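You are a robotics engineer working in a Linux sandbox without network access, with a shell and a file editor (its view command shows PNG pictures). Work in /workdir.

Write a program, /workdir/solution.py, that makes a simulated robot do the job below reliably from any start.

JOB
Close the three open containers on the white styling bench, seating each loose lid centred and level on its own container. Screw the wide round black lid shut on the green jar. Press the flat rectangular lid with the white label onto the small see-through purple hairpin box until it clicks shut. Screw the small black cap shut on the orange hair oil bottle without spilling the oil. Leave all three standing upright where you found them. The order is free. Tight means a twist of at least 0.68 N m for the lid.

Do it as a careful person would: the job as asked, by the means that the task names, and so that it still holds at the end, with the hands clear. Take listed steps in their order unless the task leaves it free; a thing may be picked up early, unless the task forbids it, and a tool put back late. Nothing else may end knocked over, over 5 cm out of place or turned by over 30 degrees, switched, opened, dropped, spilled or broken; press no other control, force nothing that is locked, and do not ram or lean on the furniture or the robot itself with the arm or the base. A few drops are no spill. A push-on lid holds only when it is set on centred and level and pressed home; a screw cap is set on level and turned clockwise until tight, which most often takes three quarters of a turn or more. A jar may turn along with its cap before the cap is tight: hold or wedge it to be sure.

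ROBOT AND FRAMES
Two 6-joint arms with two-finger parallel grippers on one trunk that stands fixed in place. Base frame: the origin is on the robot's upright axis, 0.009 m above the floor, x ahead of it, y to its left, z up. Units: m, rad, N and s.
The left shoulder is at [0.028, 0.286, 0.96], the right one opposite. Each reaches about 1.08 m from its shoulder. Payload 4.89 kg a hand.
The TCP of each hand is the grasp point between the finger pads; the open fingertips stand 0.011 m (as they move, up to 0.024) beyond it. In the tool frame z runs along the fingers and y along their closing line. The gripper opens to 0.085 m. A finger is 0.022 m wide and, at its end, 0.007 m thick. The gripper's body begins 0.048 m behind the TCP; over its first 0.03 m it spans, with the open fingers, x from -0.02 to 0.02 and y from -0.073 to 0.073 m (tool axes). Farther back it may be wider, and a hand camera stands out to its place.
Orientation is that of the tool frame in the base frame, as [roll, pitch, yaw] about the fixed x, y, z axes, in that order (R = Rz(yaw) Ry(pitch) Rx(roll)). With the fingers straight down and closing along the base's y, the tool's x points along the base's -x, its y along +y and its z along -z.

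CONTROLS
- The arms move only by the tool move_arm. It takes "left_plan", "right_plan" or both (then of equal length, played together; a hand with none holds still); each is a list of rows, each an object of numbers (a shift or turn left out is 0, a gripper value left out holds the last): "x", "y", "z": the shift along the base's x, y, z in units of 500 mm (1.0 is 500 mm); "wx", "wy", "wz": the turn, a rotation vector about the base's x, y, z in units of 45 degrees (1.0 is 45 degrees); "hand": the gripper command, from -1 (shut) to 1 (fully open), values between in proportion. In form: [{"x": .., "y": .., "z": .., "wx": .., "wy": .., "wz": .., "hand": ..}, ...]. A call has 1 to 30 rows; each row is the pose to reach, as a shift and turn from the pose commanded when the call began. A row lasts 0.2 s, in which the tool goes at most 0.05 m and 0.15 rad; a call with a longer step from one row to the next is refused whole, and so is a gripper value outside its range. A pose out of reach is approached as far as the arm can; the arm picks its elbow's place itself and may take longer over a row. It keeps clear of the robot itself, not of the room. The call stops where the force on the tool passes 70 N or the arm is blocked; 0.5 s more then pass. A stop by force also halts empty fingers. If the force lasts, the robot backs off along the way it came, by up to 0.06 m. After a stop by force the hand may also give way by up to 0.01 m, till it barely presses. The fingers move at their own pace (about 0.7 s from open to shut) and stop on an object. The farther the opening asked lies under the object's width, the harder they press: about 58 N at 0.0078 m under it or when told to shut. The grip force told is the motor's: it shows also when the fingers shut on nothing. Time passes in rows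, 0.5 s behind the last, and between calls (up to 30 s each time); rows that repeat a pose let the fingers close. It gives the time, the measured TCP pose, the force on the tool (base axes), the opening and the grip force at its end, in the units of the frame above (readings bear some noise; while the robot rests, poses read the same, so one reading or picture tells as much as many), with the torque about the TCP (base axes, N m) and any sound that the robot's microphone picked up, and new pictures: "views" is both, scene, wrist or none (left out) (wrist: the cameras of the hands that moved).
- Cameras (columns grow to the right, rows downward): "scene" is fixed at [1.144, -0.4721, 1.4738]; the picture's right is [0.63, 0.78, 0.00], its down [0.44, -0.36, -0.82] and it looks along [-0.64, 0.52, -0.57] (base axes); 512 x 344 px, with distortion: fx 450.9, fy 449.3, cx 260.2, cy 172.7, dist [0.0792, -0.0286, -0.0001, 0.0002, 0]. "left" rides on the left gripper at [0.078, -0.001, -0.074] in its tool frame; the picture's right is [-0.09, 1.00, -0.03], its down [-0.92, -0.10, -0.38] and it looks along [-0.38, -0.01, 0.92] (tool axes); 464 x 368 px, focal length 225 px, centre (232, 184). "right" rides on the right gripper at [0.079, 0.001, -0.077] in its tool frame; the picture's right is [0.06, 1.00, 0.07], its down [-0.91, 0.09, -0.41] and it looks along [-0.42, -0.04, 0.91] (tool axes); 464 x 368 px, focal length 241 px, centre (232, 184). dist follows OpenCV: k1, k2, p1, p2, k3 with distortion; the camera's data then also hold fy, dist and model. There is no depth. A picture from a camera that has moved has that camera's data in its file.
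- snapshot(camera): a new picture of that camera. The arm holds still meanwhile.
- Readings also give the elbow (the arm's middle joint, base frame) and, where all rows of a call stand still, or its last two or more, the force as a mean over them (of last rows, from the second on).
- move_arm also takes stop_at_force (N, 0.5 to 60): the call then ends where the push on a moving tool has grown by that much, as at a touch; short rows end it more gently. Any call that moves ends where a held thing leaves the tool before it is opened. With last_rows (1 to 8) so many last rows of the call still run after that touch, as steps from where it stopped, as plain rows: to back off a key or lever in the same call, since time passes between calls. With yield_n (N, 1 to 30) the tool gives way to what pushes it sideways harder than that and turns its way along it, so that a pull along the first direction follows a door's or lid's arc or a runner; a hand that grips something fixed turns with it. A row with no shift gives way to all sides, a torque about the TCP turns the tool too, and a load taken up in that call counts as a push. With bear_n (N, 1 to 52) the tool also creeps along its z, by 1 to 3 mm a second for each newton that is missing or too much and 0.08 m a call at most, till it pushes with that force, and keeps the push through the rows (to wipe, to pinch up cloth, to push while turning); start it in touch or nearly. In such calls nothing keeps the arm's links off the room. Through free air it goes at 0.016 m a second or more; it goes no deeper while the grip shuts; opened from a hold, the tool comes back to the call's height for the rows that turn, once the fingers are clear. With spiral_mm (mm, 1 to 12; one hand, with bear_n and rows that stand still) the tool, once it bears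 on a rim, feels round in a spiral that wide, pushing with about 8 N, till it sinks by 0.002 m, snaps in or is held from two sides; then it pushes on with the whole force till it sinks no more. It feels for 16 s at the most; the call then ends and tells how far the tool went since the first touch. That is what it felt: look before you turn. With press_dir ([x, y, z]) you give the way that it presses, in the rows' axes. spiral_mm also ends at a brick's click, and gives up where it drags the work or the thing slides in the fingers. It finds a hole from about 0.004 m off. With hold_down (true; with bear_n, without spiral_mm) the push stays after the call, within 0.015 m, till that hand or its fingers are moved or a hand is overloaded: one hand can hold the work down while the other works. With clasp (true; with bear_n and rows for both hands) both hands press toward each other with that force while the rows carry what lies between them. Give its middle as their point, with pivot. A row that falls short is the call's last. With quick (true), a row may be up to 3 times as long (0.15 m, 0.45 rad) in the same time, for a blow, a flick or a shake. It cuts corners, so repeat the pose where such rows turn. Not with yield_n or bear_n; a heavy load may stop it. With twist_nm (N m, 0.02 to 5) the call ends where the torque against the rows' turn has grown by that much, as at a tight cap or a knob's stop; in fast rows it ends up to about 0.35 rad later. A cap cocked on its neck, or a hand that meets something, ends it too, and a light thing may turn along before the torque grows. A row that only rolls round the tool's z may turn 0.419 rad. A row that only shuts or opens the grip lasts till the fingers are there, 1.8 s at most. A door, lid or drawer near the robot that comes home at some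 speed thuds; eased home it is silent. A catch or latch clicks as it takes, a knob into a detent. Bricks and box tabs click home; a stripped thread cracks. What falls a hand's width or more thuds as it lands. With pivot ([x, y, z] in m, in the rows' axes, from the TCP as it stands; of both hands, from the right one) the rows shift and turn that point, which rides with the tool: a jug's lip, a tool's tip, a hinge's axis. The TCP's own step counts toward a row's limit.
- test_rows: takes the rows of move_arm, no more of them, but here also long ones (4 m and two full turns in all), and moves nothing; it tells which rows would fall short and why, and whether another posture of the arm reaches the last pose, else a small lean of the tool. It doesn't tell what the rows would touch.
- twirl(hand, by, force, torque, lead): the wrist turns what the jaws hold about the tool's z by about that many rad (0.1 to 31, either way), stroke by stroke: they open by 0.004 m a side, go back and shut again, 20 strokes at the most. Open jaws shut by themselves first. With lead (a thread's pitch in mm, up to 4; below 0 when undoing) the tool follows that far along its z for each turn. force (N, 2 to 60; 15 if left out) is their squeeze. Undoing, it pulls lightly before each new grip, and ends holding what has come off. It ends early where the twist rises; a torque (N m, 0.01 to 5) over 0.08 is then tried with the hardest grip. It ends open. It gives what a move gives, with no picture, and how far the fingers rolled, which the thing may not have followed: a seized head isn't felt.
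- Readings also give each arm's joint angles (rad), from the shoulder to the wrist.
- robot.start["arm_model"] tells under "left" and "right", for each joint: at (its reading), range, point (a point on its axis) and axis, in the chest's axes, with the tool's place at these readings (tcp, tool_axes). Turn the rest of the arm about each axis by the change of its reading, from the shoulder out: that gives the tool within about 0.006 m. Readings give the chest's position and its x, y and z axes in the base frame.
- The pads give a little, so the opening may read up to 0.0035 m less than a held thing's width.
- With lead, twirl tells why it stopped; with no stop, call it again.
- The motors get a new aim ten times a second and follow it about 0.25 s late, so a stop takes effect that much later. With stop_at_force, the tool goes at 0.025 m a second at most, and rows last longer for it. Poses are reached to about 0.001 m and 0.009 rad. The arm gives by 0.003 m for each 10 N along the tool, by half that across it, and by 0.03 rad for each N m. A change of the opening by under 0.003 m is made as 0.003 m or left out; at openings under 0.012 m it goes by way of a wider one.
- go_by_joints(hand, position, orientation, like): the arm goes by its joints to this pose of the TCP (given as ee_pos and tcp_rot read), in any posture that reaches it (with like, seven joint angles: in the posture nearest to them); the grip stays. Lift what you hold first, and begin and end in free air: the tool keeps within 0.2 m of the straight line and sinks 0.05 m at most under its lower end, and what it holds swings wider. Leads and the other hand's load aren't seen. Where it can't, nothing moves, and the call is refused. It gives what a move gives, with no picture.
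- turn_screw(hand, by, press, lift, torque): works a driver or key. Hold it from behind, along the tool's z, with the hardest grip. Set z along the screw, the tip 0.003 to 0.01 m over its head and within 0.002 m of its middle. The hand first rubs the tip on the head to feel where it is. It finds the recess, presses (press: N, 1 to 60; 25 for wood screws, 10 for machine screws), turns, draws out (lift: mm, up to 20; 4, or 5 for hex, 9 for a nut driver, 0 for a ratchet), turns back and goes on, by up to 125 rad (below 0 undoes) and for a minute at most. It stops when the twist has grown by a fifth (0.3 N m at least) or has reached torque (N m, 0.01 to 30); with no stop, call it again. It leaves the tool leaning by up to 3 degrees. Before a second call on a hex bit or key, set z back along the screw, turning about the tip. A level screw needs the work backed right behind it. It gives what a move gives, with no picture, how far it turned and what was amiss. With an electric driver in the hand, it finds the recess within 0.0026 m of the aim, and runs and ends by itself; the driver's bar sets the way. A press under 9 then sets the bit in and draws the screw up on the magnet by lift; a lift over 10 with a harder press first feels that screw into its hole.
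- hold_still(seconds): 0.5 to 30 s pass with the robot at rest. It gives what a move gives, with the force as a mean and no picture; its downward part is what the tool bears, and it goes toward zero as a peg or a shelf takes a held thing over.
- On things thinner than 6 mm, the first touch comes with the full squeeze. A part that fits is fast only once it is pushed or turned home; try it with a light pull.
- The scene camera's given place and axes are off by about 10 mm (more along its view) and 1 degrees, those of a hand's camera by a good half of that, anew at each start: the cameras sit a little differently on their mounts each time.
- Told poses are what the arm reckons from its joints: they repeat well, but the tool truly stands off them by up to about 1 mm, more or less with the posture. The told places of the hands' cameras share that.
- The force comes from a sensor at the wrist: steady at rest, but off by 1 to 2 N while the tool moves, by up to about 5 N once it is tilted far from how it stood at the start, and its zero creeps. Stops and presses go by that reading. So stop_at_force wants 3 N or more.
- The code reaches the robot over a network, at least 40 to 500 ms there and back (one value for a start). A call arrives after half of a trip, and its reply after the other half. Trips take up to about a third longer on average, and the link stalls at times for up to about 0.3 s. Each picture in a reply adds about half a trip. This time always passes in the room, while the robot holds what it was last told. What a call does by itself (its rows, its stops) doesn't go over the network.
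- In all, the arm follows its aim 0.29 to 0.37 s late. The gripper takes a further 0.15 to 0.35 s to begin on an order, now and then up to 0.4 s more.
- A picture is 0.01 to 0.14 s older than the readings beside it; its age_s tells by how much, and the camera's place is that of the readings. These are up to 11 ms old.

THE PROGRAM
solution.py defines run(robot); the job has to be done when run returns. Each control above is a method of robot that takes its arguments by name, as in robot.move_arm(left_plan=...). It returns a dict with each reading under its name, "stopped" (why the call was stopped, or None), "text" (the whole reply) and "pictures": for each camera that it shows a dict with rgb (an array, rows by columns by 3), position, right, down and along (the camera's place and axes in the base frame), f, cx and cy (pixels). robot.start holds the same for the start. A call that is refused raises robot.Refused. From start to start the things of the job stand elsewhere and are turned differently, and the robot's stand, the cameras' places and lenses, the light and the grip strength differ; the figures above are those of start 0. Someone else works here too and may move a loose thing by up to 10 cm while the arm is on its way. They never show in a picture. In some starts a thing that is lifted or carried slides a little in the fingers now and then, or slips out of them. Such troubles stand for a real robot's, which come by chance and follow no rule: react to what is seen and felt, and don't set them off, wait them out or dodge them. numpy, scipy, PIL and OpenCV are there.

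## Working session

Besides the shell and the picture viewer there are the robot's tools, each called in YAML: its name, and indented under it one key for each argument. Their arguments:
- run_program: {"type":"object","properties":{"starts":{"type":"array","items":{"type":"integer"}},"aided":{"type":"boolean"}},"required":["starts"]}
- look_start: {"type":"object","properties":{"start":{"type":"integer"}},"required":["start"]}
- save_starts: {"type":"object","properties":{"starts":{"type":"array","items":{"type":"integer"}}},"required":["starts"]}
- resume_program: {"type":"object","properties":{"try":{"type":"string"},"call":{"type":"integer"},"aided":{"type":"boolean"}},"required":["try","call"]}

Start 0 reads:
clock: 0.0
left_ee_pos: [0.5342, 0.1696, 1.151]
left_tcp_rot: [3.141, 0.0, 3.141]
left_ft_force: [0.0, 0.0, 0.0]
left_ft_torque: [0.0, 0.0, 0.0]
left_gripper_width: 0.0851
left_grip_force: 0.0
left_joint angles: [0.234, 0.065, 0.0, 1.485, 1.548, 1.571, 0.232]
left_elbow: [0.0851, 0.4069, 1.384]
right_ee_pos: [0.5046, -0.2436, 1.163]
right_tcp_rot: [-3.141, 0.0, 3.14]
right_ft_force: [0.0, 0.0, 0.0]
right_ft_torque: [0.0, 0.0, 0.0]
right_gripper_width: 0.0851
right_grip_force: 0.0
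right_joint angles: [0.094, -0.075, 0.0, 1.592, 1.517, 1.571, 0.094]
right_elbow: [0.027, -0.4159, 1.3838]
chest position: [0.0, -0.0002, 0.9599]
chest axes: [[1.0, -0.0003, 0.0], [0.0003, 1.0, 0.0], [0.0, 0.0, 1.0]]
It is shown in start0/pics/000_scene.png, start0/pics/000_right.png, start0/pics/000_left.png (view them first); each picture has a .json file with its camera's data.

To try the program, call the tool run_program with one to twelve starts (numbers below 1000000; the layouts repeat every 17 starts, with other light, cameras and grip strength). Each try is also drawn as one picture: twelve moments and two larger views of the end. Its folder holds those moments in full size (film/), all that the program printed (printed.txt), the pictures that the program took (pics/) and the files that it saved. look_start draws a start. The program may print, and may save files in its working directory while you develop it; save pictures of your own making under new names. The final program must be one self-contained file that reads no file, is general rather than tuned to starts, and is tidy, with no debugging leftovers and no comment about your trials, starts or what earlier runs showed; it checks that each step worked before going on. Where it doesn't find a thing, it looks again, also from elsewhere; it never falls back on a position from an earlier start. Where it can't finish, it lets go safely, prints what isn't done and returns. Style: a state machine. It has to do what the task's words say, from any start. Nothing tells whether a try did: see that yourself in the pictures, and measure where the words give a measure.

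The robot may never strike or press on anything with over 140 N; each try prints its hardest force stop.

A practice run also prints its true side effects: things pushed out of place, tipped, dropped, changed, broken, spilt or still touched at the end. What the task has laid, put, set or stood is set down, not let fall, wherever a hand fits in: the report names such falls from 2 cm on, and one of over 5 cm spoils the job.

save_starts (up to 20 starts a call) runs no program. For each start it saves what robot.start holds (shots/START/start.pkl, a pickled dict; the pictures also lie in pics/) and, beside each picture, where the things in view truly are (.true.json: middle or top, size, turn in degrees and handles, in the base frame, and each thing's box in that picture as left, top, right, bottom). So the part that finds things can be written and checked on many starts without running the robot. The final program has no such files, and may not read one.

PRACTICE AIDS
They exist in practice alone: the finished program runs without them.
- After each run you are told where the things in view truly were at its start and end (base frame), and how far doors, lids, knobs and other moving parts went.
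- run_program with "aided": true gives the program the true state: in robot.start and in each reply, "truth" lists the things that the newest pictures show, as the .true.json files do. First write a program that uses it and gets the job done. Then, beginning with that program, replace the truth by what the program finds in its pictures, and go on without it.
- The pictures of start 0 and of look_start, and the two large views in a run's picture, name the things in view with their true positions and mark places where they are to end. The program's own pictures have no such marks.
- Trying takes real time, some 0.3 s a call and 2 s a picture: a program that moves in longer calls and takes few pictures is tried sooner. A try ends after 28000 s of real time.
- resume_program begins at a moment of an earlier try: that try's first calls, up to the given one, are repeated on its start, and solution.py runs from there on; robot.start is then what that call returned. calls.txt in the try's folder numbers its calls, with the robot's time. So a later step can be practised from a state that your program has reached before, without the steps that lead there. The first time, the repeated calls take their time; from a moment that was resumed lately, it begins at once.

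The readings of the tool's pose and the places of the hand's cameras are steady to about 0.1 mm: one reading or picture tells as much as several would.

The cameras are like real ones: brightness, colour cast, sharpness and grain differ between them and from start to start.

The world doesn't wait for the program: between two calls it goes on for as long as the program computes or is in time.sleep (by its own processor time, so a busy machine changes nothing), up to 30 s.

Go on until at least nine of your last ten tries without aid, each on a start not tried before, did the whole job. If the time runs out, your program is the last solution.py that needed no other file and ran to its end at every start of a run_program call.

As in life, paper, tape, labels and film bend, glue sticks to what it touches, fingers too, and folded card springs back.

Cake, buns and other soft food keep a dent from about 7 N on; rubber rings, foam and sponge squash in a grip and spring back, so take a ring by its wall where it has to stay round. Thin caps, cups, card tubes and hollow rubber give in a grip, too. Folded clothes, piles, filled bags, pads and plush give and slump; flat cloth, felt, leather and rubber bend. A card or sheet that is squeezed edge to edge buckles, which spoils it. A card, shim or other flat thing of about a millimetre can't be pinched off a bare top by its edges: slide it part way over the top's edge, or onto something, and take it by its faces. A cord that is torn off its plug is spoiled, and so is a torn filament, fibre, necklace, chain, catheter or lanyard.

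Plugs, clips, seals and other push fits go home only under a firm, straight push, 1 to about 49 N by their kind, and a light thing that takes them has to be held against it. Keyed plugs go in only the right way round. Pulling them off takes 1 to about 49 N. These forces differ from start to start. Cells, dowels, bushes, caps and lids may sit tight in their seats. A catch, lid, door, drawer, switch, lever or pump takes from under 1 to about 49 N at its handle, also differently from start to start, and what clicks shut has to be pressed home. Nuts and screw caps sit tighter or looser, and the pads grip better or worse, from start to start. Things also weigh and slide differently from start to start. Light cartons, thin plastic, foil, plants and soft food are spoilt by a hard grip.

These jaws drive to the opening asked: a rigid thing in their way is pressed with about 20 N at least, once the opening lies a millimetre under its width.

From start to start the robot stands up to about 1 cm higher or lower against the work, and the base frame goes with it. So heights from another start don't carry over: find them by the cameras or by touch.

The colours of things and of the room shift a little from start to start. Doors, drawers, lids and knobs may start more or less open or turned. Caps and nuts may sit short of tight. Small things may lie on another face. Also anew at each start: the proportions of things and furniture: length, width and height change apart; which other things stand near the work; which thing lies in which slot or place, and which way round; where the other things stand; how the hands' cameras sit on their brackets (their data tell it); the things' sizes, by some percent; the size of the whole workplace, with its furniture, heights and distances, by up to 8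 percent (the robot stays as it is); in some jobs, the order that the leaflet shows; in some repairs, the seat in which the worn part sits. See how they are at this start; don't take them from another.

```bash
cd /workdir; ls -laR . | head -50; cat start0/pics/*.json; nproc; python3 -c "import cv2, scipy, numpy; print(cv2.__version__, scipy.__version__, numpy.__version__)"
```

```text
.:
total 16
drwxr-xr-x  4 agent agent 4096 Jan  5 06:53 .
drwxr-xr-x 22 root  root  4096 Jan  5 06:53 ..
drwxr-xr-x  2 agent agent 4096 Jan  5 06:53 pics
drwxr-xr-x  3 agent agent 4096 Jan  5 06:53 start0

./pics:
total 8
drwxr-xr-x 2 agent agent 4096 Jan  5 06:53 .
drwxr-xr-x 4 agent agent 4096 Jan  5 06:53 ..

./start0:
total 12
drwxr-xr-x 3 agent agent 4096 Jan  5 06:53 .
drwxr-xr-x 4 agent agent 4096 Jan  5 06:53 ..
drwxr-xr-x 2 agent agent 4096 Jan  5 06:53 pics

./start0/pics:
total 760
drwxr-xr-x 2 agent agent   4096 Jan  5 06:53 .
drwxr-xr-x 3 agent agent   4096 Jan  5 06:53 ..
-rw-r--r-- 1 agent agent    195 Jan  1  1970 000_left.json
-rw-r--r-- 1 agent agent 253878 Jan  1  1970 000_left.png
-rw-r--r-- 1 agent agent    201 Jan  1  1970 000_right.json
-rw-r--r-- 1 agent agent 242612 Jan  1  1970 000_right.png
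-rw-r--r-- 1 agent agent    275 Jan  1  1970 000_scene.json
-rw-r--r-- 1 agent agent 256587 Jan  1  1970 000_scene.png
{"position": [0.4564, 0.1677, 1.226], "right": [0.0924, 0.9952, 0.0317], "down": [0.9203, -0.0976, 0.3787], "along": [0.38, -0.0058, -0.925], "f": 225.0, "cx": 232.0, "cy": 184.0, "age_s": 0.122}{"position": [0.4258, -0.2413, 1.2387], "right": [-0.0611, 0.9953, -0.0753], "down": [0.9081, 0.0868, 0.4098], "along": [0.4144, -0.0434, -0.9091], "f": 241.3, "cx": 232.0, "cy": 184.0, "age_s": 0.125}{"position": [1.144, -0.4721, 1.4738], "right": [0.6275, 0.7787, 0.0], "down": [0.4443, -0.358, -0.8213], "along": [-0.6395, 0.5153, -0.5705], "f": 450.9, "cx": 260.2, "cy": 172.7, "fy": 449.3, "dist": [0.0792, -0.0286, -0.0001, 0.0002, 0], "model": "radial", "age_s": 0.128}2
4.12.0 1.16.1 2.3.5
```

View /workdir/start0/pics/000_scene.png

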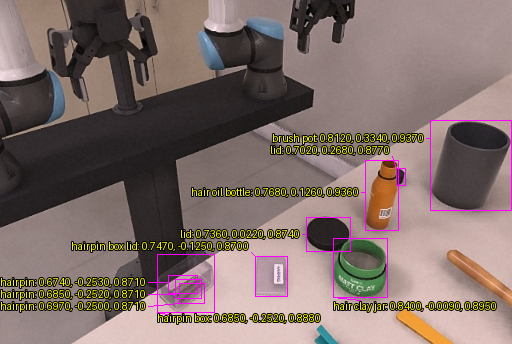

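View /workdir/start0/pics/000_right.png

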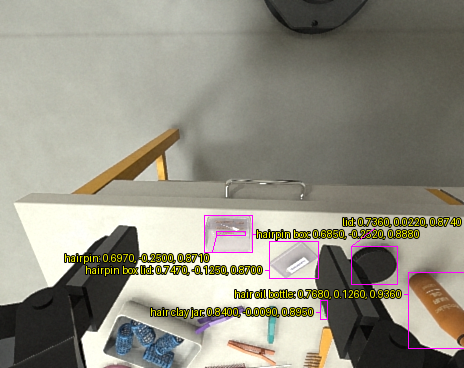

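View /workdir/start0/pics/000_left.png

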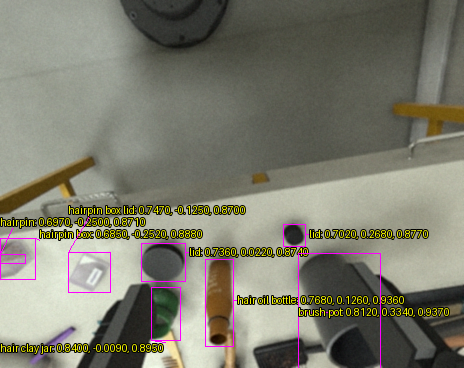

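save_starts:
  starts: [0,1,2,3,4,5,6,7,8,9,10,11,12,13,14,15,16]

```text
shots/0: start.pkl, pics/000_scene.true.json, pics/000_right.true.json, pics/000_left.true.json
shots/1: start.pkl, pics/000_scene.true.json, pics/000_right.true.json, pics/000_left.true.json
shots/2: start.pkl, pics/000_scene.true.json, pics/000_right.true.json, pics/000_left.true.json
shots/3: start.pkl, pics/000_scene.true.json, pics/000_right.true.json, pics/000_left.true.json
shots/4: start.pkl, pics/000_scene.true.json, pics/000_right.true.json, pics/000_left.true.json
shots/5: start.pkl, pics/000_scene.true.json, pics/000_right.true.json, pics/000_left.true.json
shots/6: start.pkl, pics/000_scene.true.json, pics/000_right.true.json, pics/000_left.true.json
shots/7: start.pkl, pics/000_scene.true.json, pics/000_right.true.json, pics/000_left.true.json
shots/8: start.pkl, pics/000_scene.true.json, pics/000_right.true.json, pics/000_left.true.json
shots/9: start.pkl, pics/000_scene.true.json, pics/000_right.true.json, pics/000_left.true.json
shots/10: start.pkl, pics/000_scene.true.json, pics/000_right.true.json, pics/000_left.true.json
shots/11: start.pkl, pics/000_scene.true.json, pics/000_right.true.json, pics/000_left.true.json
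shots/12: start.pkl, pics/000_scene.true.json, pics/000_right.true.json, pics/000_left.true.json
shots/13: start.pkl, pics/000_scene.true.json, pics/000_right.true.json, pics/000_left.true.json
shots/14: start.pkl, pics/000_scene.true.json, pics/000_right.true.json, pics/000_left.true.json
shots/15: start.pkl, pics/000_scene.true.json, pics/000_right.true.json, pics/000_left.true.json
shots/16: start.pkl, pics/000_scene.true.json, pics/000_right.true.json, pics/000_left.true.json
```

```bash
cd /workdir; ls shots/0 shots/0/pics; cat shots/0/pics/000_scene.true.json; echo; cat shots/0/pics/000_right.true.json; echo; python3 -c "
import pickle
s=pickle.load(open('shots/0/start.pkl','rb'))
for k,v in s.items():
    if k=='pictures':
        for c,p in v.items(): print(c,{a:(b if a!='rgb' else b.shape) for a,b in p.items()})
    else: print(k,repr(v))
"
```

```text
shots/0:
pics
start.pkl

shots/0/pics:
000_left.json
000_left.png
000_left.true.json
000_right.json
000_right.png
000_right.true.json
000_scene.json
000_scene.png
000_scene.true.json
{"time_s": 0.0, "things": [{"name": "hair clay jar", "centre": [0.84, -0.009, 0.895], "size": [0.084, 0.084, 0.058], "yaw": 30.0, "tilt": 0, "foot_top_z": [0.866, 0.924], "box": [333, 238, 387, 297]}, {"name": "hairpin box", "centre": [0.685, -0.252, 0.888], "size": [0.08, 0.049, 0.044], "yaw": -82.0, "tilt": 0, "foot_top_z": [0.866, 0.91], "box": [157, 254, 214, 312]}, {"name": "hair oil bottle", "centre": [0.768, 0.126, 0.936], "size": [0.045, 0.045, 0.14], "yaw": -57.0, "tilt": 0, "foot_top_z": [0.866, 1.006], "box": [365, 160, 398, 230]}, {"name": "lid", "centre": [0.702, 0.268, 0.877], "size": [0.034, 0.034, 0.022], "yaw": -88.0, "tilt": 0, "foot_top_z": [0.866, 0.888], "box": [396, 168, 405, 185]}, {"name": "hairpin", "centre":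 [0.674, -0.253, 0.871], "size": [0.053, 0.005, 0.002], "yaw": -87.0, "tilt": 0, "foot_top_z": [0.87, 0.873], "box": [168, 275, 197, 293]}, {"name": "hairpin", "centre": [0.685, -0.252, 0.871], "size": [0.053, 0.005, 0.002], "yaw": -83.0, "tilt": 0, "foot_top_z": [0.87, 0.873], "box": [175, 279, 201, 298]}, {"name": "hairpin", "centre": [0.697, -0.25, 0.871], "size": [0.053, 0.005, 0.002], "yaw": -79.0, "tilt": 0, "foot_top_z": [0.87, 0.873], "box": [179, 283, 204, 303]}, {"name": "lid", "centre": [0.736, 0.022, 0.874], "size": [0.078, 0.078, 0.016], "yaw": -65.0, "tilt": 0, "foot_top_z": [0.866, 0.882], "box": [306, 217, 350, 251]}, {"name": "brush pot", "centre": [0.812, 0.334, 0.937], "size": [0.111, 0.111, 0.143], "yaw": -43.0, "tilt": 0, "foot_top_z": [0.866, 1.009], "box": [430, 120, 511, 210]}, {"name": "hairpin box lid", "centre": [0.747, -0.125, 0.87], "size": [0.082, 0.051, 0.008], "yaw": -40.0, "tilt": 0, "foot_top_z": [0.866, 0.874], "box": [255, 256, 287, 296]}]}
{"time_s": 0.0, "things": [{"name": "hair clay jar", "centre": [0.84, -0.009, 0.895], "size": [0.084, 0.084, 0.058], "yaw": 30.0, "tilt": 0, "foot_top_z": [0.866, 0.924], "box": [320, 300, 327, 319]}, {"name": "hairpin box", "centre": [0.685, -0.252, 0.888], "size": [0.08, 0.049, 0.044], "yaw": -82.0, "tilt": 0, "foot_top_z": [0.866, 0.91], "box": [204, 215, 252, 252]}, {"name": "hair oil bottle", "centre": [0.768, 0.126, 0.936], "size": [0.045, 0.045, 0.14], "yaw": -57.0, "tilt": 0, "foot_top_z": [0.866, 1.006], "box": [408, 272, 464, 348]}, {"name": "lid", "centre": [0.702, 0.268, 0.877], "size": [0.034, 0.034, 0.022], "yaw": -88.0, "tilt": 0, "foot_top_z": [0.866, 0.888]}, {"name": "hairpin", "centre": [0.674, -0.253, 0.871], "size": [0.053, 0.005, 0.002], "yaw": -87.0, "tilt": 0, "foot_top_z": [0.87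, 0.873]}, {"name": "hairpin", "centre": [0.685, -0.252, 0.871], "size": [0.053, 0.005, 0.002], "yaw": -83.0, "tilt": 0, "foot_top_z": [0.87, 0.873]}, {"name": "hairpin", "centre": [0.697, -0.25, 0.871], "size": [0.053, 0.005, 0.002], "yaw": -79.0, "tilt": 0, "foot_top_z": [0.87, 0.873], "box": [216, 231, 245, 235]}, {"name": "lid", "centre": [0.736, 0.022, 0.874], "size": [0.078, 0.078, 0.016], "yaw": -65.0, "tilt": 0, "foot_top_z": [0.866, 0.882], "box": [351, 246, 397, 284]}, {"name": "brush pot", "centre": [0.812, 0.334, 0.937], "size": [0.111, 0.111, 0.143], "yaw": -43.0, "tilt": 0, "foot_top_z": [0.866, 1.009]}, {"name": "hairpin box lid", "centre": [0.747, -0.125, 0.87], "size": [0.082, 0.051, 0.008], "yaw": -40.0, "tilt": 0, "foot_top_z": [0.866, 0.874], "box": [269, 241, 318, 278]}]}
stopped None
text 'clock: 0.0\nleft_ee_pos: [0.5342, 0.1696, 1.151]\nleft_tcp_rot: [3.141, 0.0, 3.141]\nleft_ft_force: [0.0, 0.0, 0.0]\nleft_ft_torque: [0.0, 0.0, 0.0]\nleft_gripper_width: 0.0851\nleft_grip_force: 0.0\nleft_joint angles: [0.234, 0.065, 0.0, 1.485, 1.548, 1.571, 0.232]\nleft_elbow: [0.0851, 0.4069, 1.384]\nright_ee_pos: [0.5046, -0.2436, 1.163]\nright_tcp_rot: [-3.141, 0.0, 3.14]\nright_ft_force: [0.0, 0.0, 0.0]\nright_ft_torque: [0.0, 0.0, 0.0]\nright_gripper_width: 0.0851\nright_grip_force: 0.0\nright_joint angles: [0.094, -0.075, 0.0, 1.592, 1.517, 1.571, 0.094]\nright_elbow: [0.027, -0.4159, 1.3838]\nchest position: [0.0, -0.0002, 0.9599]\nchest axes: [[1.0, -0.0003, 0.0], [0.0003, 1.0, 0.0], [0.0, 0.0, 1.0]]'
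clock 0.0
left_ee_pos [0.5342, 0.1696, 1.151]
left_tcp_rot [3.141, 0.0, 3.141]
left_ft_force [0.0, 0.0, 0.0]
left_ft_torque [0.0, 0.0, 0.0]
left_gripper_width 0.0851
left_grip_force 0.0
left_joint angles [0.234, 0.065, 0.0, 1.485, 1.548, 1.571, 0.232]
left_elbow [0.0851, 0.4069, 1.384]
right_ee_pos [0.5046, -0.2436, 1.163]
right_tcp_rot [-3.141, 0.0, 3.14]
right_ft_force [0.0, 0.0, 0.0]
right_ft_torque [0.0, 0.0, 0.0]
right_gripper_width 0.0851
right_grip_force 0.0
right_joint angles [0.094, -0.075, 0.0, 1.592, 1.517, 1.571, 0.094]
right_elbow [0.027, -0.4159, 1.3838]
chest position [0.0, -0.0002, 0.9599]
chest axes [[1.0, -0.0003, 0.0], [0.0003, 1.0, 0.0], [0.0, 0.0, 1.0]]
scene {'position': array([ 1.144 , -0.4721,  1.4738]), 'right': array([0.6275, 0.7787, 0.    ]), 'down': array([ 0.4443, -0.358 , -0.8213]), 'along': array([-0.6395,  0.5153, -0.5705]), 'f': 450.9, 'cx': 260.2, 'cy': 172.7, 'fy': 449.3, 'dist': array([ 0.0792, -0.0286, -0.0001,  0.0002,  0.    ]), 'model': 'radial', 'age_s': 0.128, 'rgb': (344, 512, 3)}
right {'position': array([ 0.4258, -0.2413,  1.2387]), 'right': array([-0.0611,  0.9953, -0.0753]), 'down': array([0.9081, 0.0868, 0.4098]), 'along': array([ 0.4144, -0.0434, -0.9091]), 'f': 241.3, 'cx': 232.0, 'cy': 184.0, 'age_s': 0.125, 'rgb': (368, 464, 3)}
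left {'position': array([0.4564, 0.1677, 1.226 ]), 'right': array([0.0924, 0.9952, 0.0317]), 'down': array([ 0.9203, -0.0976,  0.3787]), 'along': array([ 0.38  , -0.0058, -0.925 ]), 'f': 225.0, 'cx': 232.0, 'cy': 184.0, 'age_s': 0.122, 'rgb': (368, 464, 3)}
arm_model {'left': {'at': [0.233, 0.06405, 0.0, 1.48458, 1.54898, 1.5708, 0.23265], 'range': [[-2.96706, 2.96706], [-1.65806, 1.95477], [0.0, 0.0], [0.03491, 2.86234], [-1.15192, 4.76475], [-2.96706, 2.96706], [-3.05433, 3.05433]], 'point': [[0.06, 0.42, 0.0], [0.0281, 0.2857, 0.0], [0.0281, 0.2857, 0.0], [0.0848, 0.4069, 0.4241], [0.4661, 0.3164, 0.4328], [0.4368, 0.1929, 0.4328], [0.5342, 0.1698, 0.3329]], 'axis': [[0.0, 0.0, -1.0], [0.2309, 0.973, 0.0], [0.0, 0.0, 0.0], [0.2309, 0.973, 0.0], [-0.2309, -0.973, 0.0], [0.973, -0.2309, 0.0004], [-0.0004, 0.0, 1.0]], 'slides': [False, False, False, False, False, False, False], 'tcp': [0.5342, 0.1698, 0.1908], 'tool_axes': [[-1.0, 0.0003, -0.0004], [0.0003, 1.0, 0.0], [0.0004, 0.0, -1.0]]}, 'right': {'at': [0.0939, -0.07557, 0.0, 1.59209, 1.51669, 1.57097, 0.09442], 'range': [[-2.96706, 2.96706], [-1.65806, 1.95477], [0.0, 0.0], [0.03491, 2.86234], [-1.15192, 4.76475], [-2.96706, 2.96706], [-3.05433, 3.05433]], 'point': [[0.06, -0.42, 0.0], [0.0471, -0.2826, 0.0], [0.0471, -0.2826, 0.0], [0.0274, -0.416, 0.4238], [0.4171, -0.3794, 0.445], [0.4052, -0.2529, 0.445], [0.5048, -0.2436, 0.345]], 'axis': [[0.0, 0.0, 1.0], [-0.0937, 0.9956, 0.0], [0.0, 0.0, 0.0], [-0.0937, 0.9956, 0.0], [0.0937, -0.9956, 0.0], [-0.9956, -0.0937, -0.0001], [0.0001, -0.0002, -1.0]], 'slides': [False, False, False, False, False, False, False], 'tcp': [0.5048, -0.2436, 0.203], 'tool_axes': [[-1.0, 0.0006, -0.0001], [0.0006, 1.0, -0.0002], [0.0001, -0.0002, -1.0]]}}
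```

```bash
cd /workdir; mkdir -p dev; cat > dev/mont.py <<'E'
import pickle,numpy as np,cv2,sys
def mont(ims,cols):
    h=max(i.shape[0] for i in ims);w=max(i.shape[1] for i in ims)
    rows=(len(ims)+cols-1)//cols
    M=np.zeros((rows*h,cols*w,3),np.uint8)
    for k,i in enumerate(ims):
        M[k//cols*h:k//cols*h+i.shape[0],k%cols*w:k%cols*w+i.shape[1]]=i
    return M
if __name__=='__main__':
  for cam in ['scene','left','right']:
    ims=[]
    for s in range(17):
        d=pickle.load(open(f'shots/{s}/start.pkl','rb'))
        im=d['pictures'][cam]['rgb'][:,:,::-1].copy()
        cv2.putText(im,str(s),(5,20),0,0.7,(0,0,255),2)
        ims.append(im)
    cv2.imwrite(f'dev/m_{cam}_a.png',mont(ims[:9],3))
    cv2.imwrite(f'dev/m_{cam}_b.png',mont(ims[9:],3))
E
python3 dev/mont.py
```

```text
(no output)
```

View /workdir/dev/m_scene_a.png

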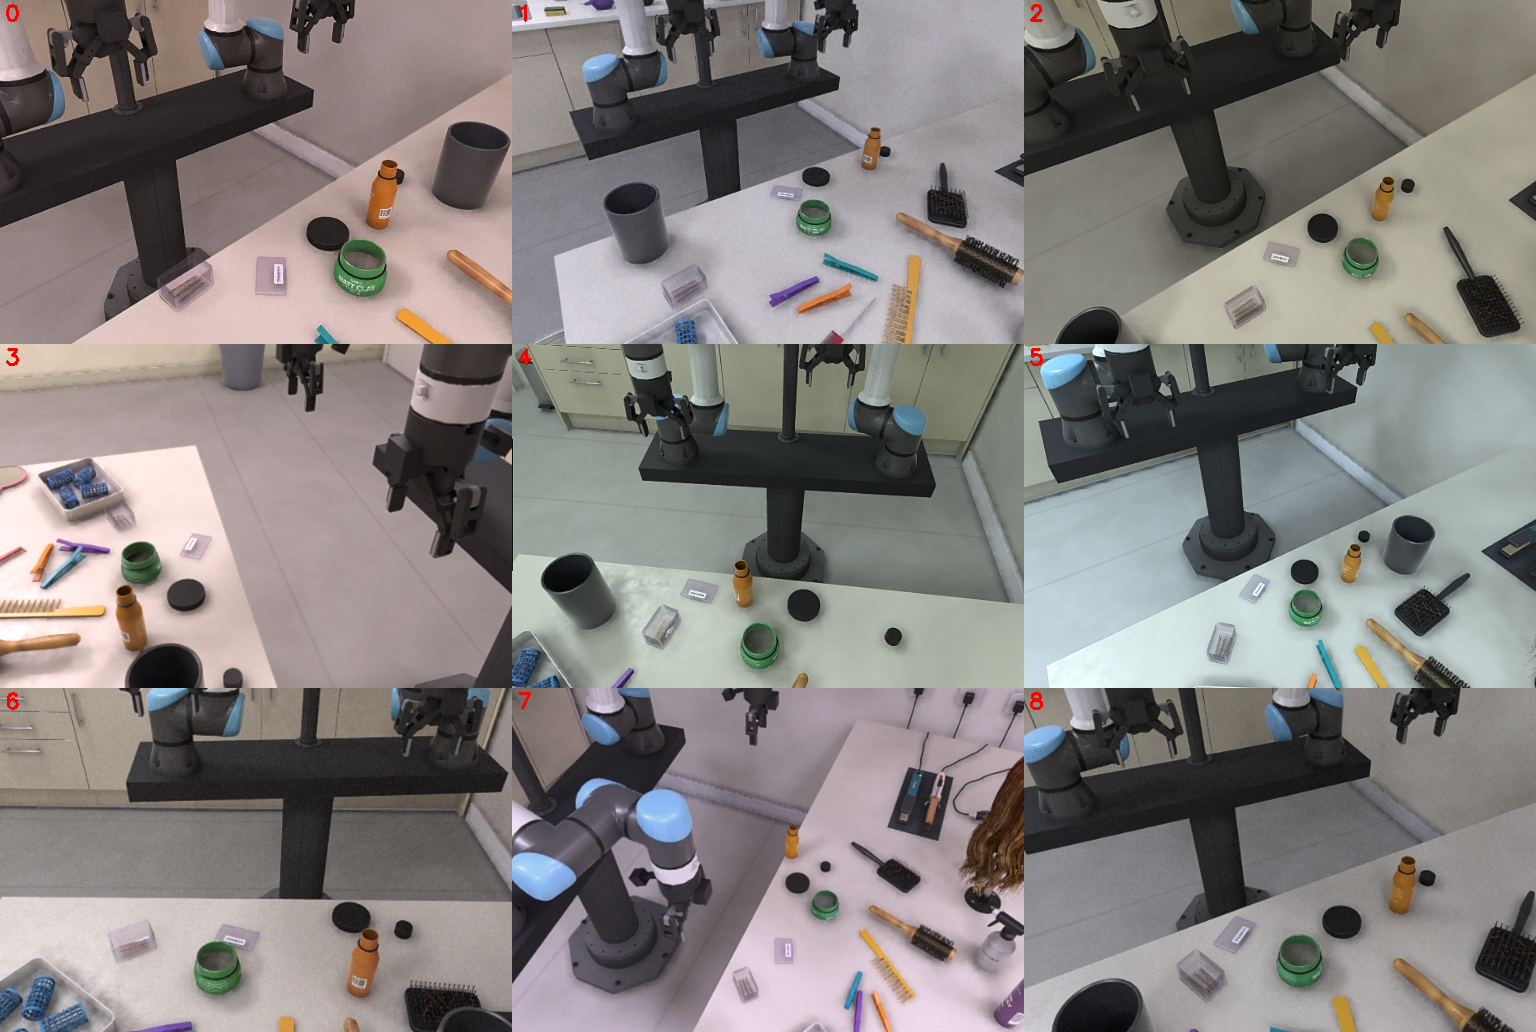

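View /workdir/dev/m_scene_b.png

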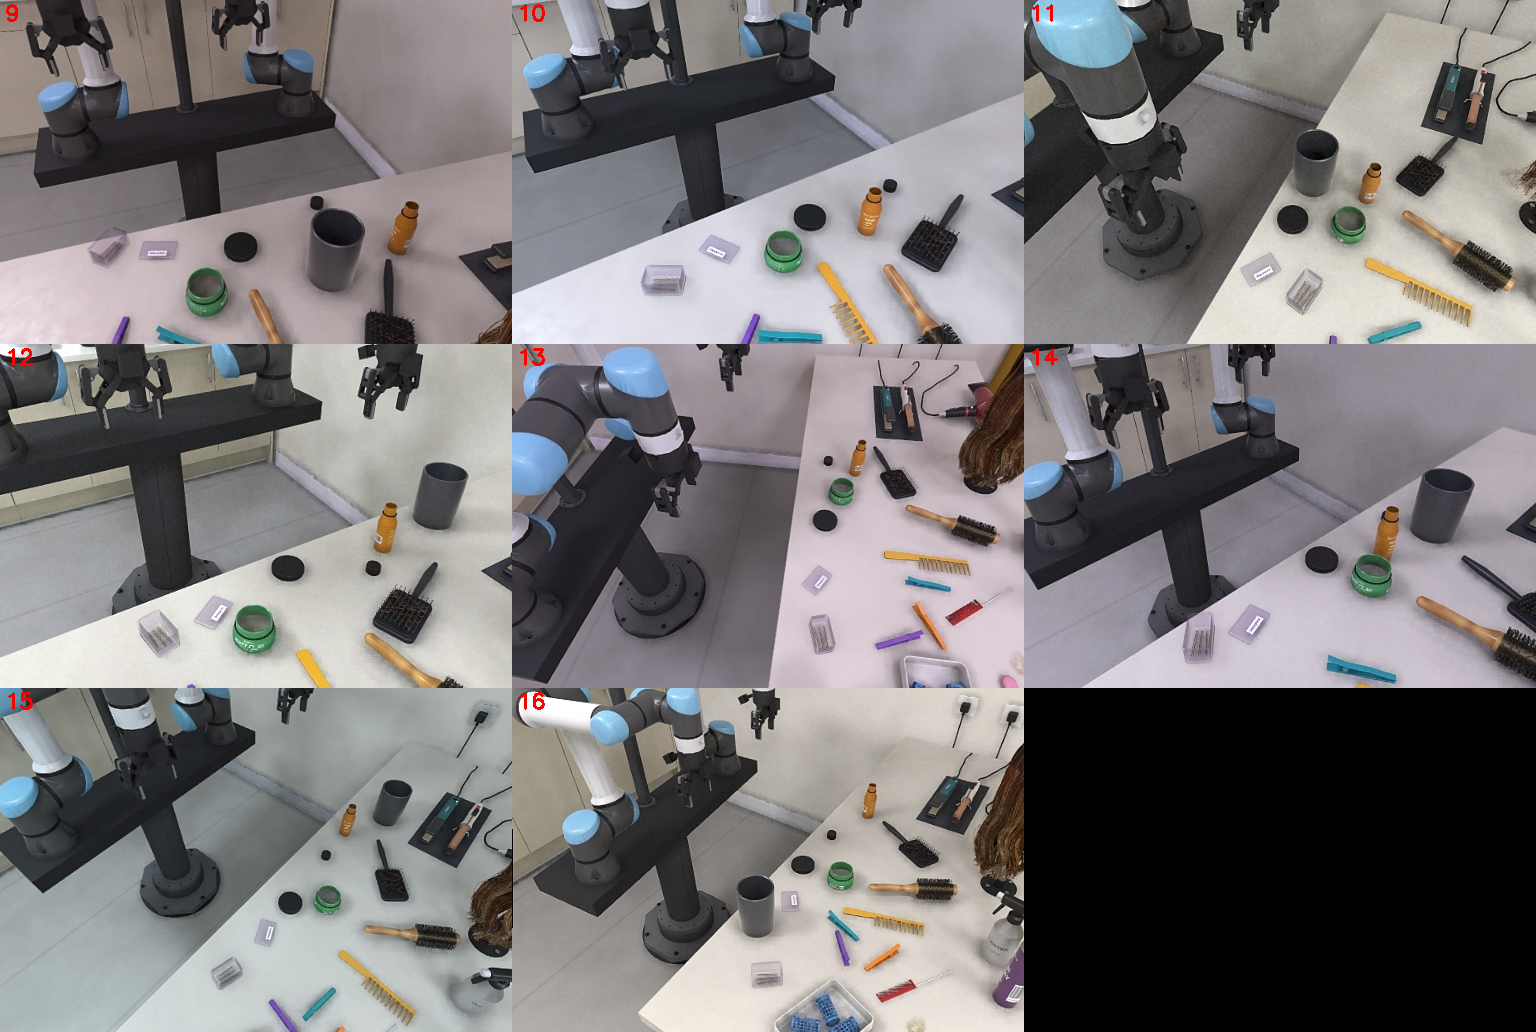

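```bash
cd /workdir; cat > dev/tr.py <<'E'
import json,pickle
def truth(s):
    T={}
    for c in ['scene','left','right']:
        for t in json.load(open(f'/workdir/shots/{s}/pics/000_{c}.true.json'))['things']:
            n=t['name']
            if n=='lid': n='jarlid' if t['size'][0]>0.05 else 'cap'
            if n=='hairpin': continue
            T[n]=t
    return T
if __name__=='__main__':
    names=set()
    for s in range(17): names|=set(truth(s))
    for n in sorted(names):
        print(n)
        for s in range(17):
            t=truth(s).get(n)
            if t: print('  ',s,t['centre'],t['size'],t['yaw'],t['tilt'],t['foot_top_z'],{k:v for k,v in t.items() if k not in('name','centre','size','yaw','tilt','foot_top_z','box')})
    for s in range(17):
        d=pickle.load(open(f'shots/{s}/start.pkl','rb'))
        print(s,d['left_ee_pos'],d['right_ee_pos'],d['chest position'],d['pictures']['scene']['position'],[ (p['f'],p['rgb'].shape[:2], 'dist' in p) for p in d['pictures'].values()])
E
python3 dev/tr.py
```

```text
brush pot
   0 [0.812, 0.334, 0.937] [0.111, 0.111, 0.143] -43.0 0 [0.866, 1.009] {}
   1 [0.718, -0.517, 0.871] [0.113, 0.113, 0.146] 78.0 0 [0.798, 0.944] {}
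   3 [0.875, 0.085, 0.861] [0.097, 0.097, 0.142] -167.0 0 [0.79, 0.931] {}
   4 [0.81, -0.412, 0.992] [0.102, 0.102, 0.156] 34.0 0 [0.915, 1.07] {}
   5 [0.856, 0.16, 0.751] [0.096, 0.096, 0.115] 112.0 0 [0.693, 0.808] {}
   7 [0.75, -0.627, 0.809] [0.1, 0.1, 0.135] 116.0 0 [0.742, 0.877] {}
   11 [0.758, 0.041, 0.859] [0.108, 0.108, 0.142] 63.0 0 [0.787, 0.93] {}
   12 [0.745, 0.444, 0.769] [0.095, 0.095, 0.129] -84.0 0 [0.704, 0.833] {}
   16 [0.728, -0.431, 0.953] [0.104, 0.104, 0.154] 143.0 0 [0.876, 1.03] {}
cap
   0 [0.702, 0.268, 0.877] [0.034, 0.034, 0.022] -88.0 0 [0.866, 0.888] {}
   1 [0.733, 0.244, 0.808] [0.034, 0.034, 0.02] -104.0 0 [0.798, 0.818] {}
   2 [0.78, 0.333, 0.831] [0.03, 0.03, 0.02] -71.0 0 [0.821, 0.842] {}
   3 [0.774, 0.037, 0.8] [0.03, 0.03, 0.02] -128.0 0 [0.79, 0.81] {}
   5 [0.75, 0.124, 0.702] [0.029, 0.029, 0.017] -69.0 0 [0.693, 0.71] {}
   6 [0.769, 0.056, 0.802] [0.031, 0.031, 0.02] -134.0 0 [0.792, 0.812] {}
   7 [0.833, 0.051, 0.751] [0.031, 0.031, 0.019] -83.0 0 [0.742, 0.761] {}
   8 [0.777, 0.335, 0.842] [0.034, 0.034, 0.021] -28.0 0 [0.831, 0.852] {}
   10 [0.769, 0.3, 0.813] [0.033, 0.033, 0.02] -96.0 0 [0.803, 0.823] {}
   11 [0.762, 0.164, 0.797] [0.033, 0.033, 0.02] -78.0 0 [0.787, 0.807] {}
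   12 [0.814, 0.186, 0.713] [0.029, 0.029, 0.018] -87.0 0 [0.704, 0.722] {}
   13 [0.814, 0.28, 0.887] [0.033, 0.033, 0.022] -73.0 0 [0.876, 0.898] {}
   15 [0.825, 0.105, 0.799] [0.03, 0.03, 0.02] -104.0 0 [0.789, 0.809] {}
   16 [0.766, 0.052, 0.887] [0.034, 0.034, 0.022] -89.0 0 [0.876, 0.898] {}
hair clay jar
   0 [0.84, -0.009, 0.895] [0.084, 0.084, 0.058] 30.0 0 [0.866, 0.924] {}
   1 [0.87, -0.141, 0.824] [0.085, 0.085, 0.052] 46.0 0 [0.798, 0.85] {}
   2 [0.886, 0.112, 0.848] [0.076, 0.076, 0.054] -63.0 0 [0.821, 0.875] {}
   3 [0.872, -0.263, 0.816] [0.077, 0.077, 0.052] -86.0 0 [0.79, 0.842] {}
   4 [0.877, -0.011, 0.945] [0.084, 0.084, 0.06] -177.0 0 [0.915, 0.975] {}
   5 [0.863, -0.138, 0.716] [0.074, 0.074, 0.046] 94.0 0 [0.693, 0.739] {}
   6 [0.851, -0.285, 0.818] [0.078, 0.078, 0.053] -158.0 0 [0.792, 0.845] {}
   7 [0.861, -0.101, 0.767] [0.077, 0.077, 0.049] -72.0 0 [0.742, 0.791] {}
   8 [0.882, -0.021, 0.859] [0.085, 0.085, 0.054] 144.0 0 [0.831, 0.886] {}
   9 [0.861, -0.145, 0.921] [0.085, 0.085, 0.058] 162.0 0 [0.892, 0.951] {}
   10 [0.835, -0.058, 0.829] [0.084, 0.084, 0.053] 149.0 0 [0.803, 0.855] {}
   11 [0.891, -0.061, 0.813] [0.083, 0.083, 0.052] -149.0 0 [0.787, 0.839] {}
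   12 [0.835, -0.112, 0.728] [0.073, 0.073, 0.047] 43.0 0 [0.704, 0.751] {}
   13 [0.871, 0.121, 0.905] [0.082, 0.082, 0.059] 106.0 0 [0.876, 0.935] {}
   14 [0.887, -0.016, 0.937] [0.086, 0.086, 0.06] -8.0 0 [0.907, 0.967] {}
   15 [0.919, -0.048, 0.815] [0.076, 0.076, 0.053] -73.0 0 [0.789, 0.841] {}
   16 [0.88, -0.153, 0.905] [0.085, 0.085, 0.058] -117.0 0 [0.876, 0.934] {}
hair oil bottle
   0 [0.768, 0.126, 0.936] [0.045, 0.045, 0.14] -57.0 0 [0.866, 1.006] {}
   1 [0.757, 0.154, 0.861] [0.045, 0.045, 0.127] -103.0 0 [0.798, 0.925] {}
   2 [0.809, 0.225, 0.887] [0.04, 0.04, 0.131] 119.0 0 [0.821, 0.952] {}
   3 [0.907, -0.093, 0.853] [0.04, 0.04, 0.126] 2.0 0 [0.79, 0.916] {}
   4 [0.757, -0.062, 0.987] [0.044, 0.044, 0.145] -86.0 0 [0.915, 1.06] {}
   5 [0.833, 0.007, 0.748] [0.039, 0.039, 0.11] 1.0 0 [0.693, 0.803] {}
   6 [0.887, -0.054, 0.856] [0.041, 0.041, 0.128] -61.0 0 [0.792, 0.92] {}
   7 [0.72, 0.077, 0.801] [0.041, 0.041, 0.119] 80.0 0 [0.742, 0.861] {}
   8 [0.822, 0.233, 0.897] [0.045, 0.045, 0.132] 145.0 0 [0.831, 0.963] {}
   9 [0.878, 0.306, 0.963] [0.045, 0.045, 0.141] -19.0 0 [0.892, 1.033] {}
   10 [0.855, 0.156, 0.866] [0.044, 0.044, 0.127] 50.0 0 [0.803, 0.93] {}
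   11 [0.904, 0.05, 0.85] [0.044, 0.044, 0.125] -96.0 0 [0.787, 0.912] {}
   12 [0.769, 0.257, 0.761] [0.039, 0.039, 0.113] -129.0 0 [0.704, 0.817] {}
   13 [0.914, 0.246, 0.947] [0.043, 0.043, 0.141] -102.0 0 [0.876, 1.017] {}
   14 [0.856, 0.082, 0.98] [0.045, 0.045, 0.145] 79.0 0 [0.907, 1.052] {}
   15 [0.821, 0.24, 0.852] [0.04, 0.04, 0.127] 25.0 0 [0.789, 0.916] {}
   16 [0.841, 0.239, 0.946] [0.045, 0.045, 0.141] -164.0 0 [0.876, 1.016] {}
hair roller
   7 [0.946, -0.493, 0.761] [0.033, 0.033, 0.06] -133.0 90 [0.741, 0.782] {}
hairpin box
   0 [0.685, -0.252, 0.888] [0.08, 0.049, 0.044] -82.0 0 [0.866, 0.91] {}
   1 [0.889, -0.484, 0.818] [0.08, 0.049, 0.04] -84.0 0 [0.798, 0.837] {}
   2 [0.857, -0.145, 0.842] [0.071, 0.044, 0.041] 94.0 0 [0.821, 0.862] {}
   3 [0.892, -0.437, 0.81] [0.072, 0.044, 0.039] 106.0 0 [0.79, 0.829] {}
   4 [0.85, -0.232, 0.937] [0.079, 0.049, 0.045] 162.0 0 [0.915, 0.96] {}
   5 [0.846, -0.332, 0.71] [0.07, 0.043, 0.034] 139.0 0 [0.693, 0.727] {}
   6 [0.78, -0.436, 0.812] [0.073, 0.045, 0.04] -65.0 0 [0.792, 0.832] {}
   7 [0.721, -0.388, 0.761] [0.073, 0.045, 0.037] -50.0 0 [0.742, 0.779] {}
   8 [0.839, -0.193, 0.852] [0.08, 0.049, 0.041] -153.0 0 [0.831, 0.872] {}
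   9 [0.667, -0.325, 0.914] [0.08, 0.049, 0.044] -43.0 0 [0.892, 0.936] {}
   10 [0.782, -0.31, 0.823] [0.079, 0.049, 0.04] 62.0 0 [0.803, 0.842] {}
   11 [0.859, -0.252, 0.807] [0.078, 0.048, 0.039] 79.0 0 [0.787, 0.826] {}
   12 [0.757, -0.254, 0.722] [0.069, 0.042, 0.035] 11.0 0 [0.704, 0.739] {}
   13 [0.857, -0.349, 0.898] [0.078, 0.048, 0.044] 110.0 0 [0.876, 0.92] {}
   14 [0.746, -0.384, 0.93] [0.081, 0.05, 0.045] -41.0 0 [0.907, 0.953] {}
   15 [0.827, -0.387, 0.809] [0.072, 0.044, 0.04] 72.0 0 [0.789, 0.829] {}
   16 [0.842, -0.581, 0.898] [0.08, 0.049, 0.044] -147.0 0 [0.876, 0.92] {}
hairpin box lid
   0 [0.747, -0.125, 0.87] [0.082, 0.051, 0.008] -40.0 0 [0.866, 0.874] {}
   1 [0.733, -0.129, 0.801] [0.082, 0.051, 0.007] -135.0 0 [0.798, 0.805] {}
   2 [0.785, -0.026, 0.825] [0.073, 0.046, 0.007] -135.0 0 [0.821, 0.828] {}
   3 [0.753, -0.299, 0.793] [0.074, 0.046, 0.007] -125.0 0 [0.79, 0.797] {}
   4 [0.742, -0.175, 0.918] [0.081, 0.051, 0.008] -101.0 0 [0.915, 0.922] {}
   5 [0.751, -0.21, 0.696] [0.072, 0.045, 0.006] -58.0 0 [0.693, 0.699] {}
   6 [0.766, -0.252, 0.795] [0.075, 0.047, 0.007] -111.0 0 [0.792, 0.799] {}
   7 [0.784, -0.262, 0.745] [0.075, 0.046, 0.006] -74.0 0 [0.742, 0.749] {}
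   8 [0.758, -0.11, 0.835] [0.082, 0.051, 0.007] -49.0 0 [0.831, 0.839] {}
   9 [0.699, -0.222, 0.896] [0.082, 0.051, 0.008] -109.0 0 [0.892, 0.9] {}
   10 [0.748, -0.177, 0.806] [0.081, 0.051, 0.007] -145.0 0 [0.803, 0.81] {}
   11 [0.749, -0.243, 0.791] [0.08, 0.05, 0.007] -124.0 0 [0.787, 0.794] {}
   12 [0.75, -0.148, 0.707] [0.071, 0.044, 0.006] -57.0 0 [0.704, 0.71] {}
   13 [0.83, -0.2, 0.88] [0.08, 0.05, 0.008] -119.0 0 [0.876, 0.884] {}
   14 [0.778, -0.286, 0.911] [0.083, 0.052, 0.008] -74.0 0 [0.907, 0.915] {}
   16 [0.774, -0.306, 0.88] [0.082, 0.051, 0.008] -60.0 0 [0.876, 0.883] {}
jarlid
   0 [0.736, 0.022, 0.874] [0.078, 0.078, 0.016] -65.0 0 [0.866, 0.882] {}
   1 [0.721, -0.017, 0.805] [0.079, 0.078, 0.015] -90.0 0 [0.798, 0.813] {}
   2 [0.776, 0.087, 0.829] [0.07, 0.07, 0.015] -85.0 0 [0.821, 0.837] {}
   6 [0.729, -0.032, 0.799] [0.072, 0.071, 0.015] -48.0 0 [0.792, 0.807] {}
   7 [0.766, -0.033, 0.749] [0.072, 0.071, 0.014] -107.0 0 [0.742, 0.756] {}
   8 [0.816, 0.1, 0.839] [0.079, 0.078, 0.015] -75.0 0 [0.831, 0.847] {}
   11 [0.761, -0.095, 0.795] [0.077, 0.076, 0.015] -87.0 0 [0.787, 0.802] {}
   12 [0.723, 0.035, 0.711] [0.068, 0.067, 0.013] -49.0 0 [0.704, 0.717] {}
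   16 [0.74, -0.14, 0.884] [0.079, 0.078, 0.016] -39.0 0 [0.876, 0.892] {}
paddle brush
   12 [0.911, 0.199, 0.719] [0.224, 0.076, 0.03] -69.0 0 [0.703, 0.735] {}
teal straightener armTraceback (most recent call last):
  File "/workdir/dev/tr.py", line 18, in <module>
    if t: print('  ',s,t['centre'],t['size'],t['yaw'],t['tilt'],t['foot_top_z'],{k:v for k,v in t.items() if k not in('name','centre','size','yaw','tilt','foot_top_z','box')})
                                   ~^^^^^^^^
KeyError: 'size'
```

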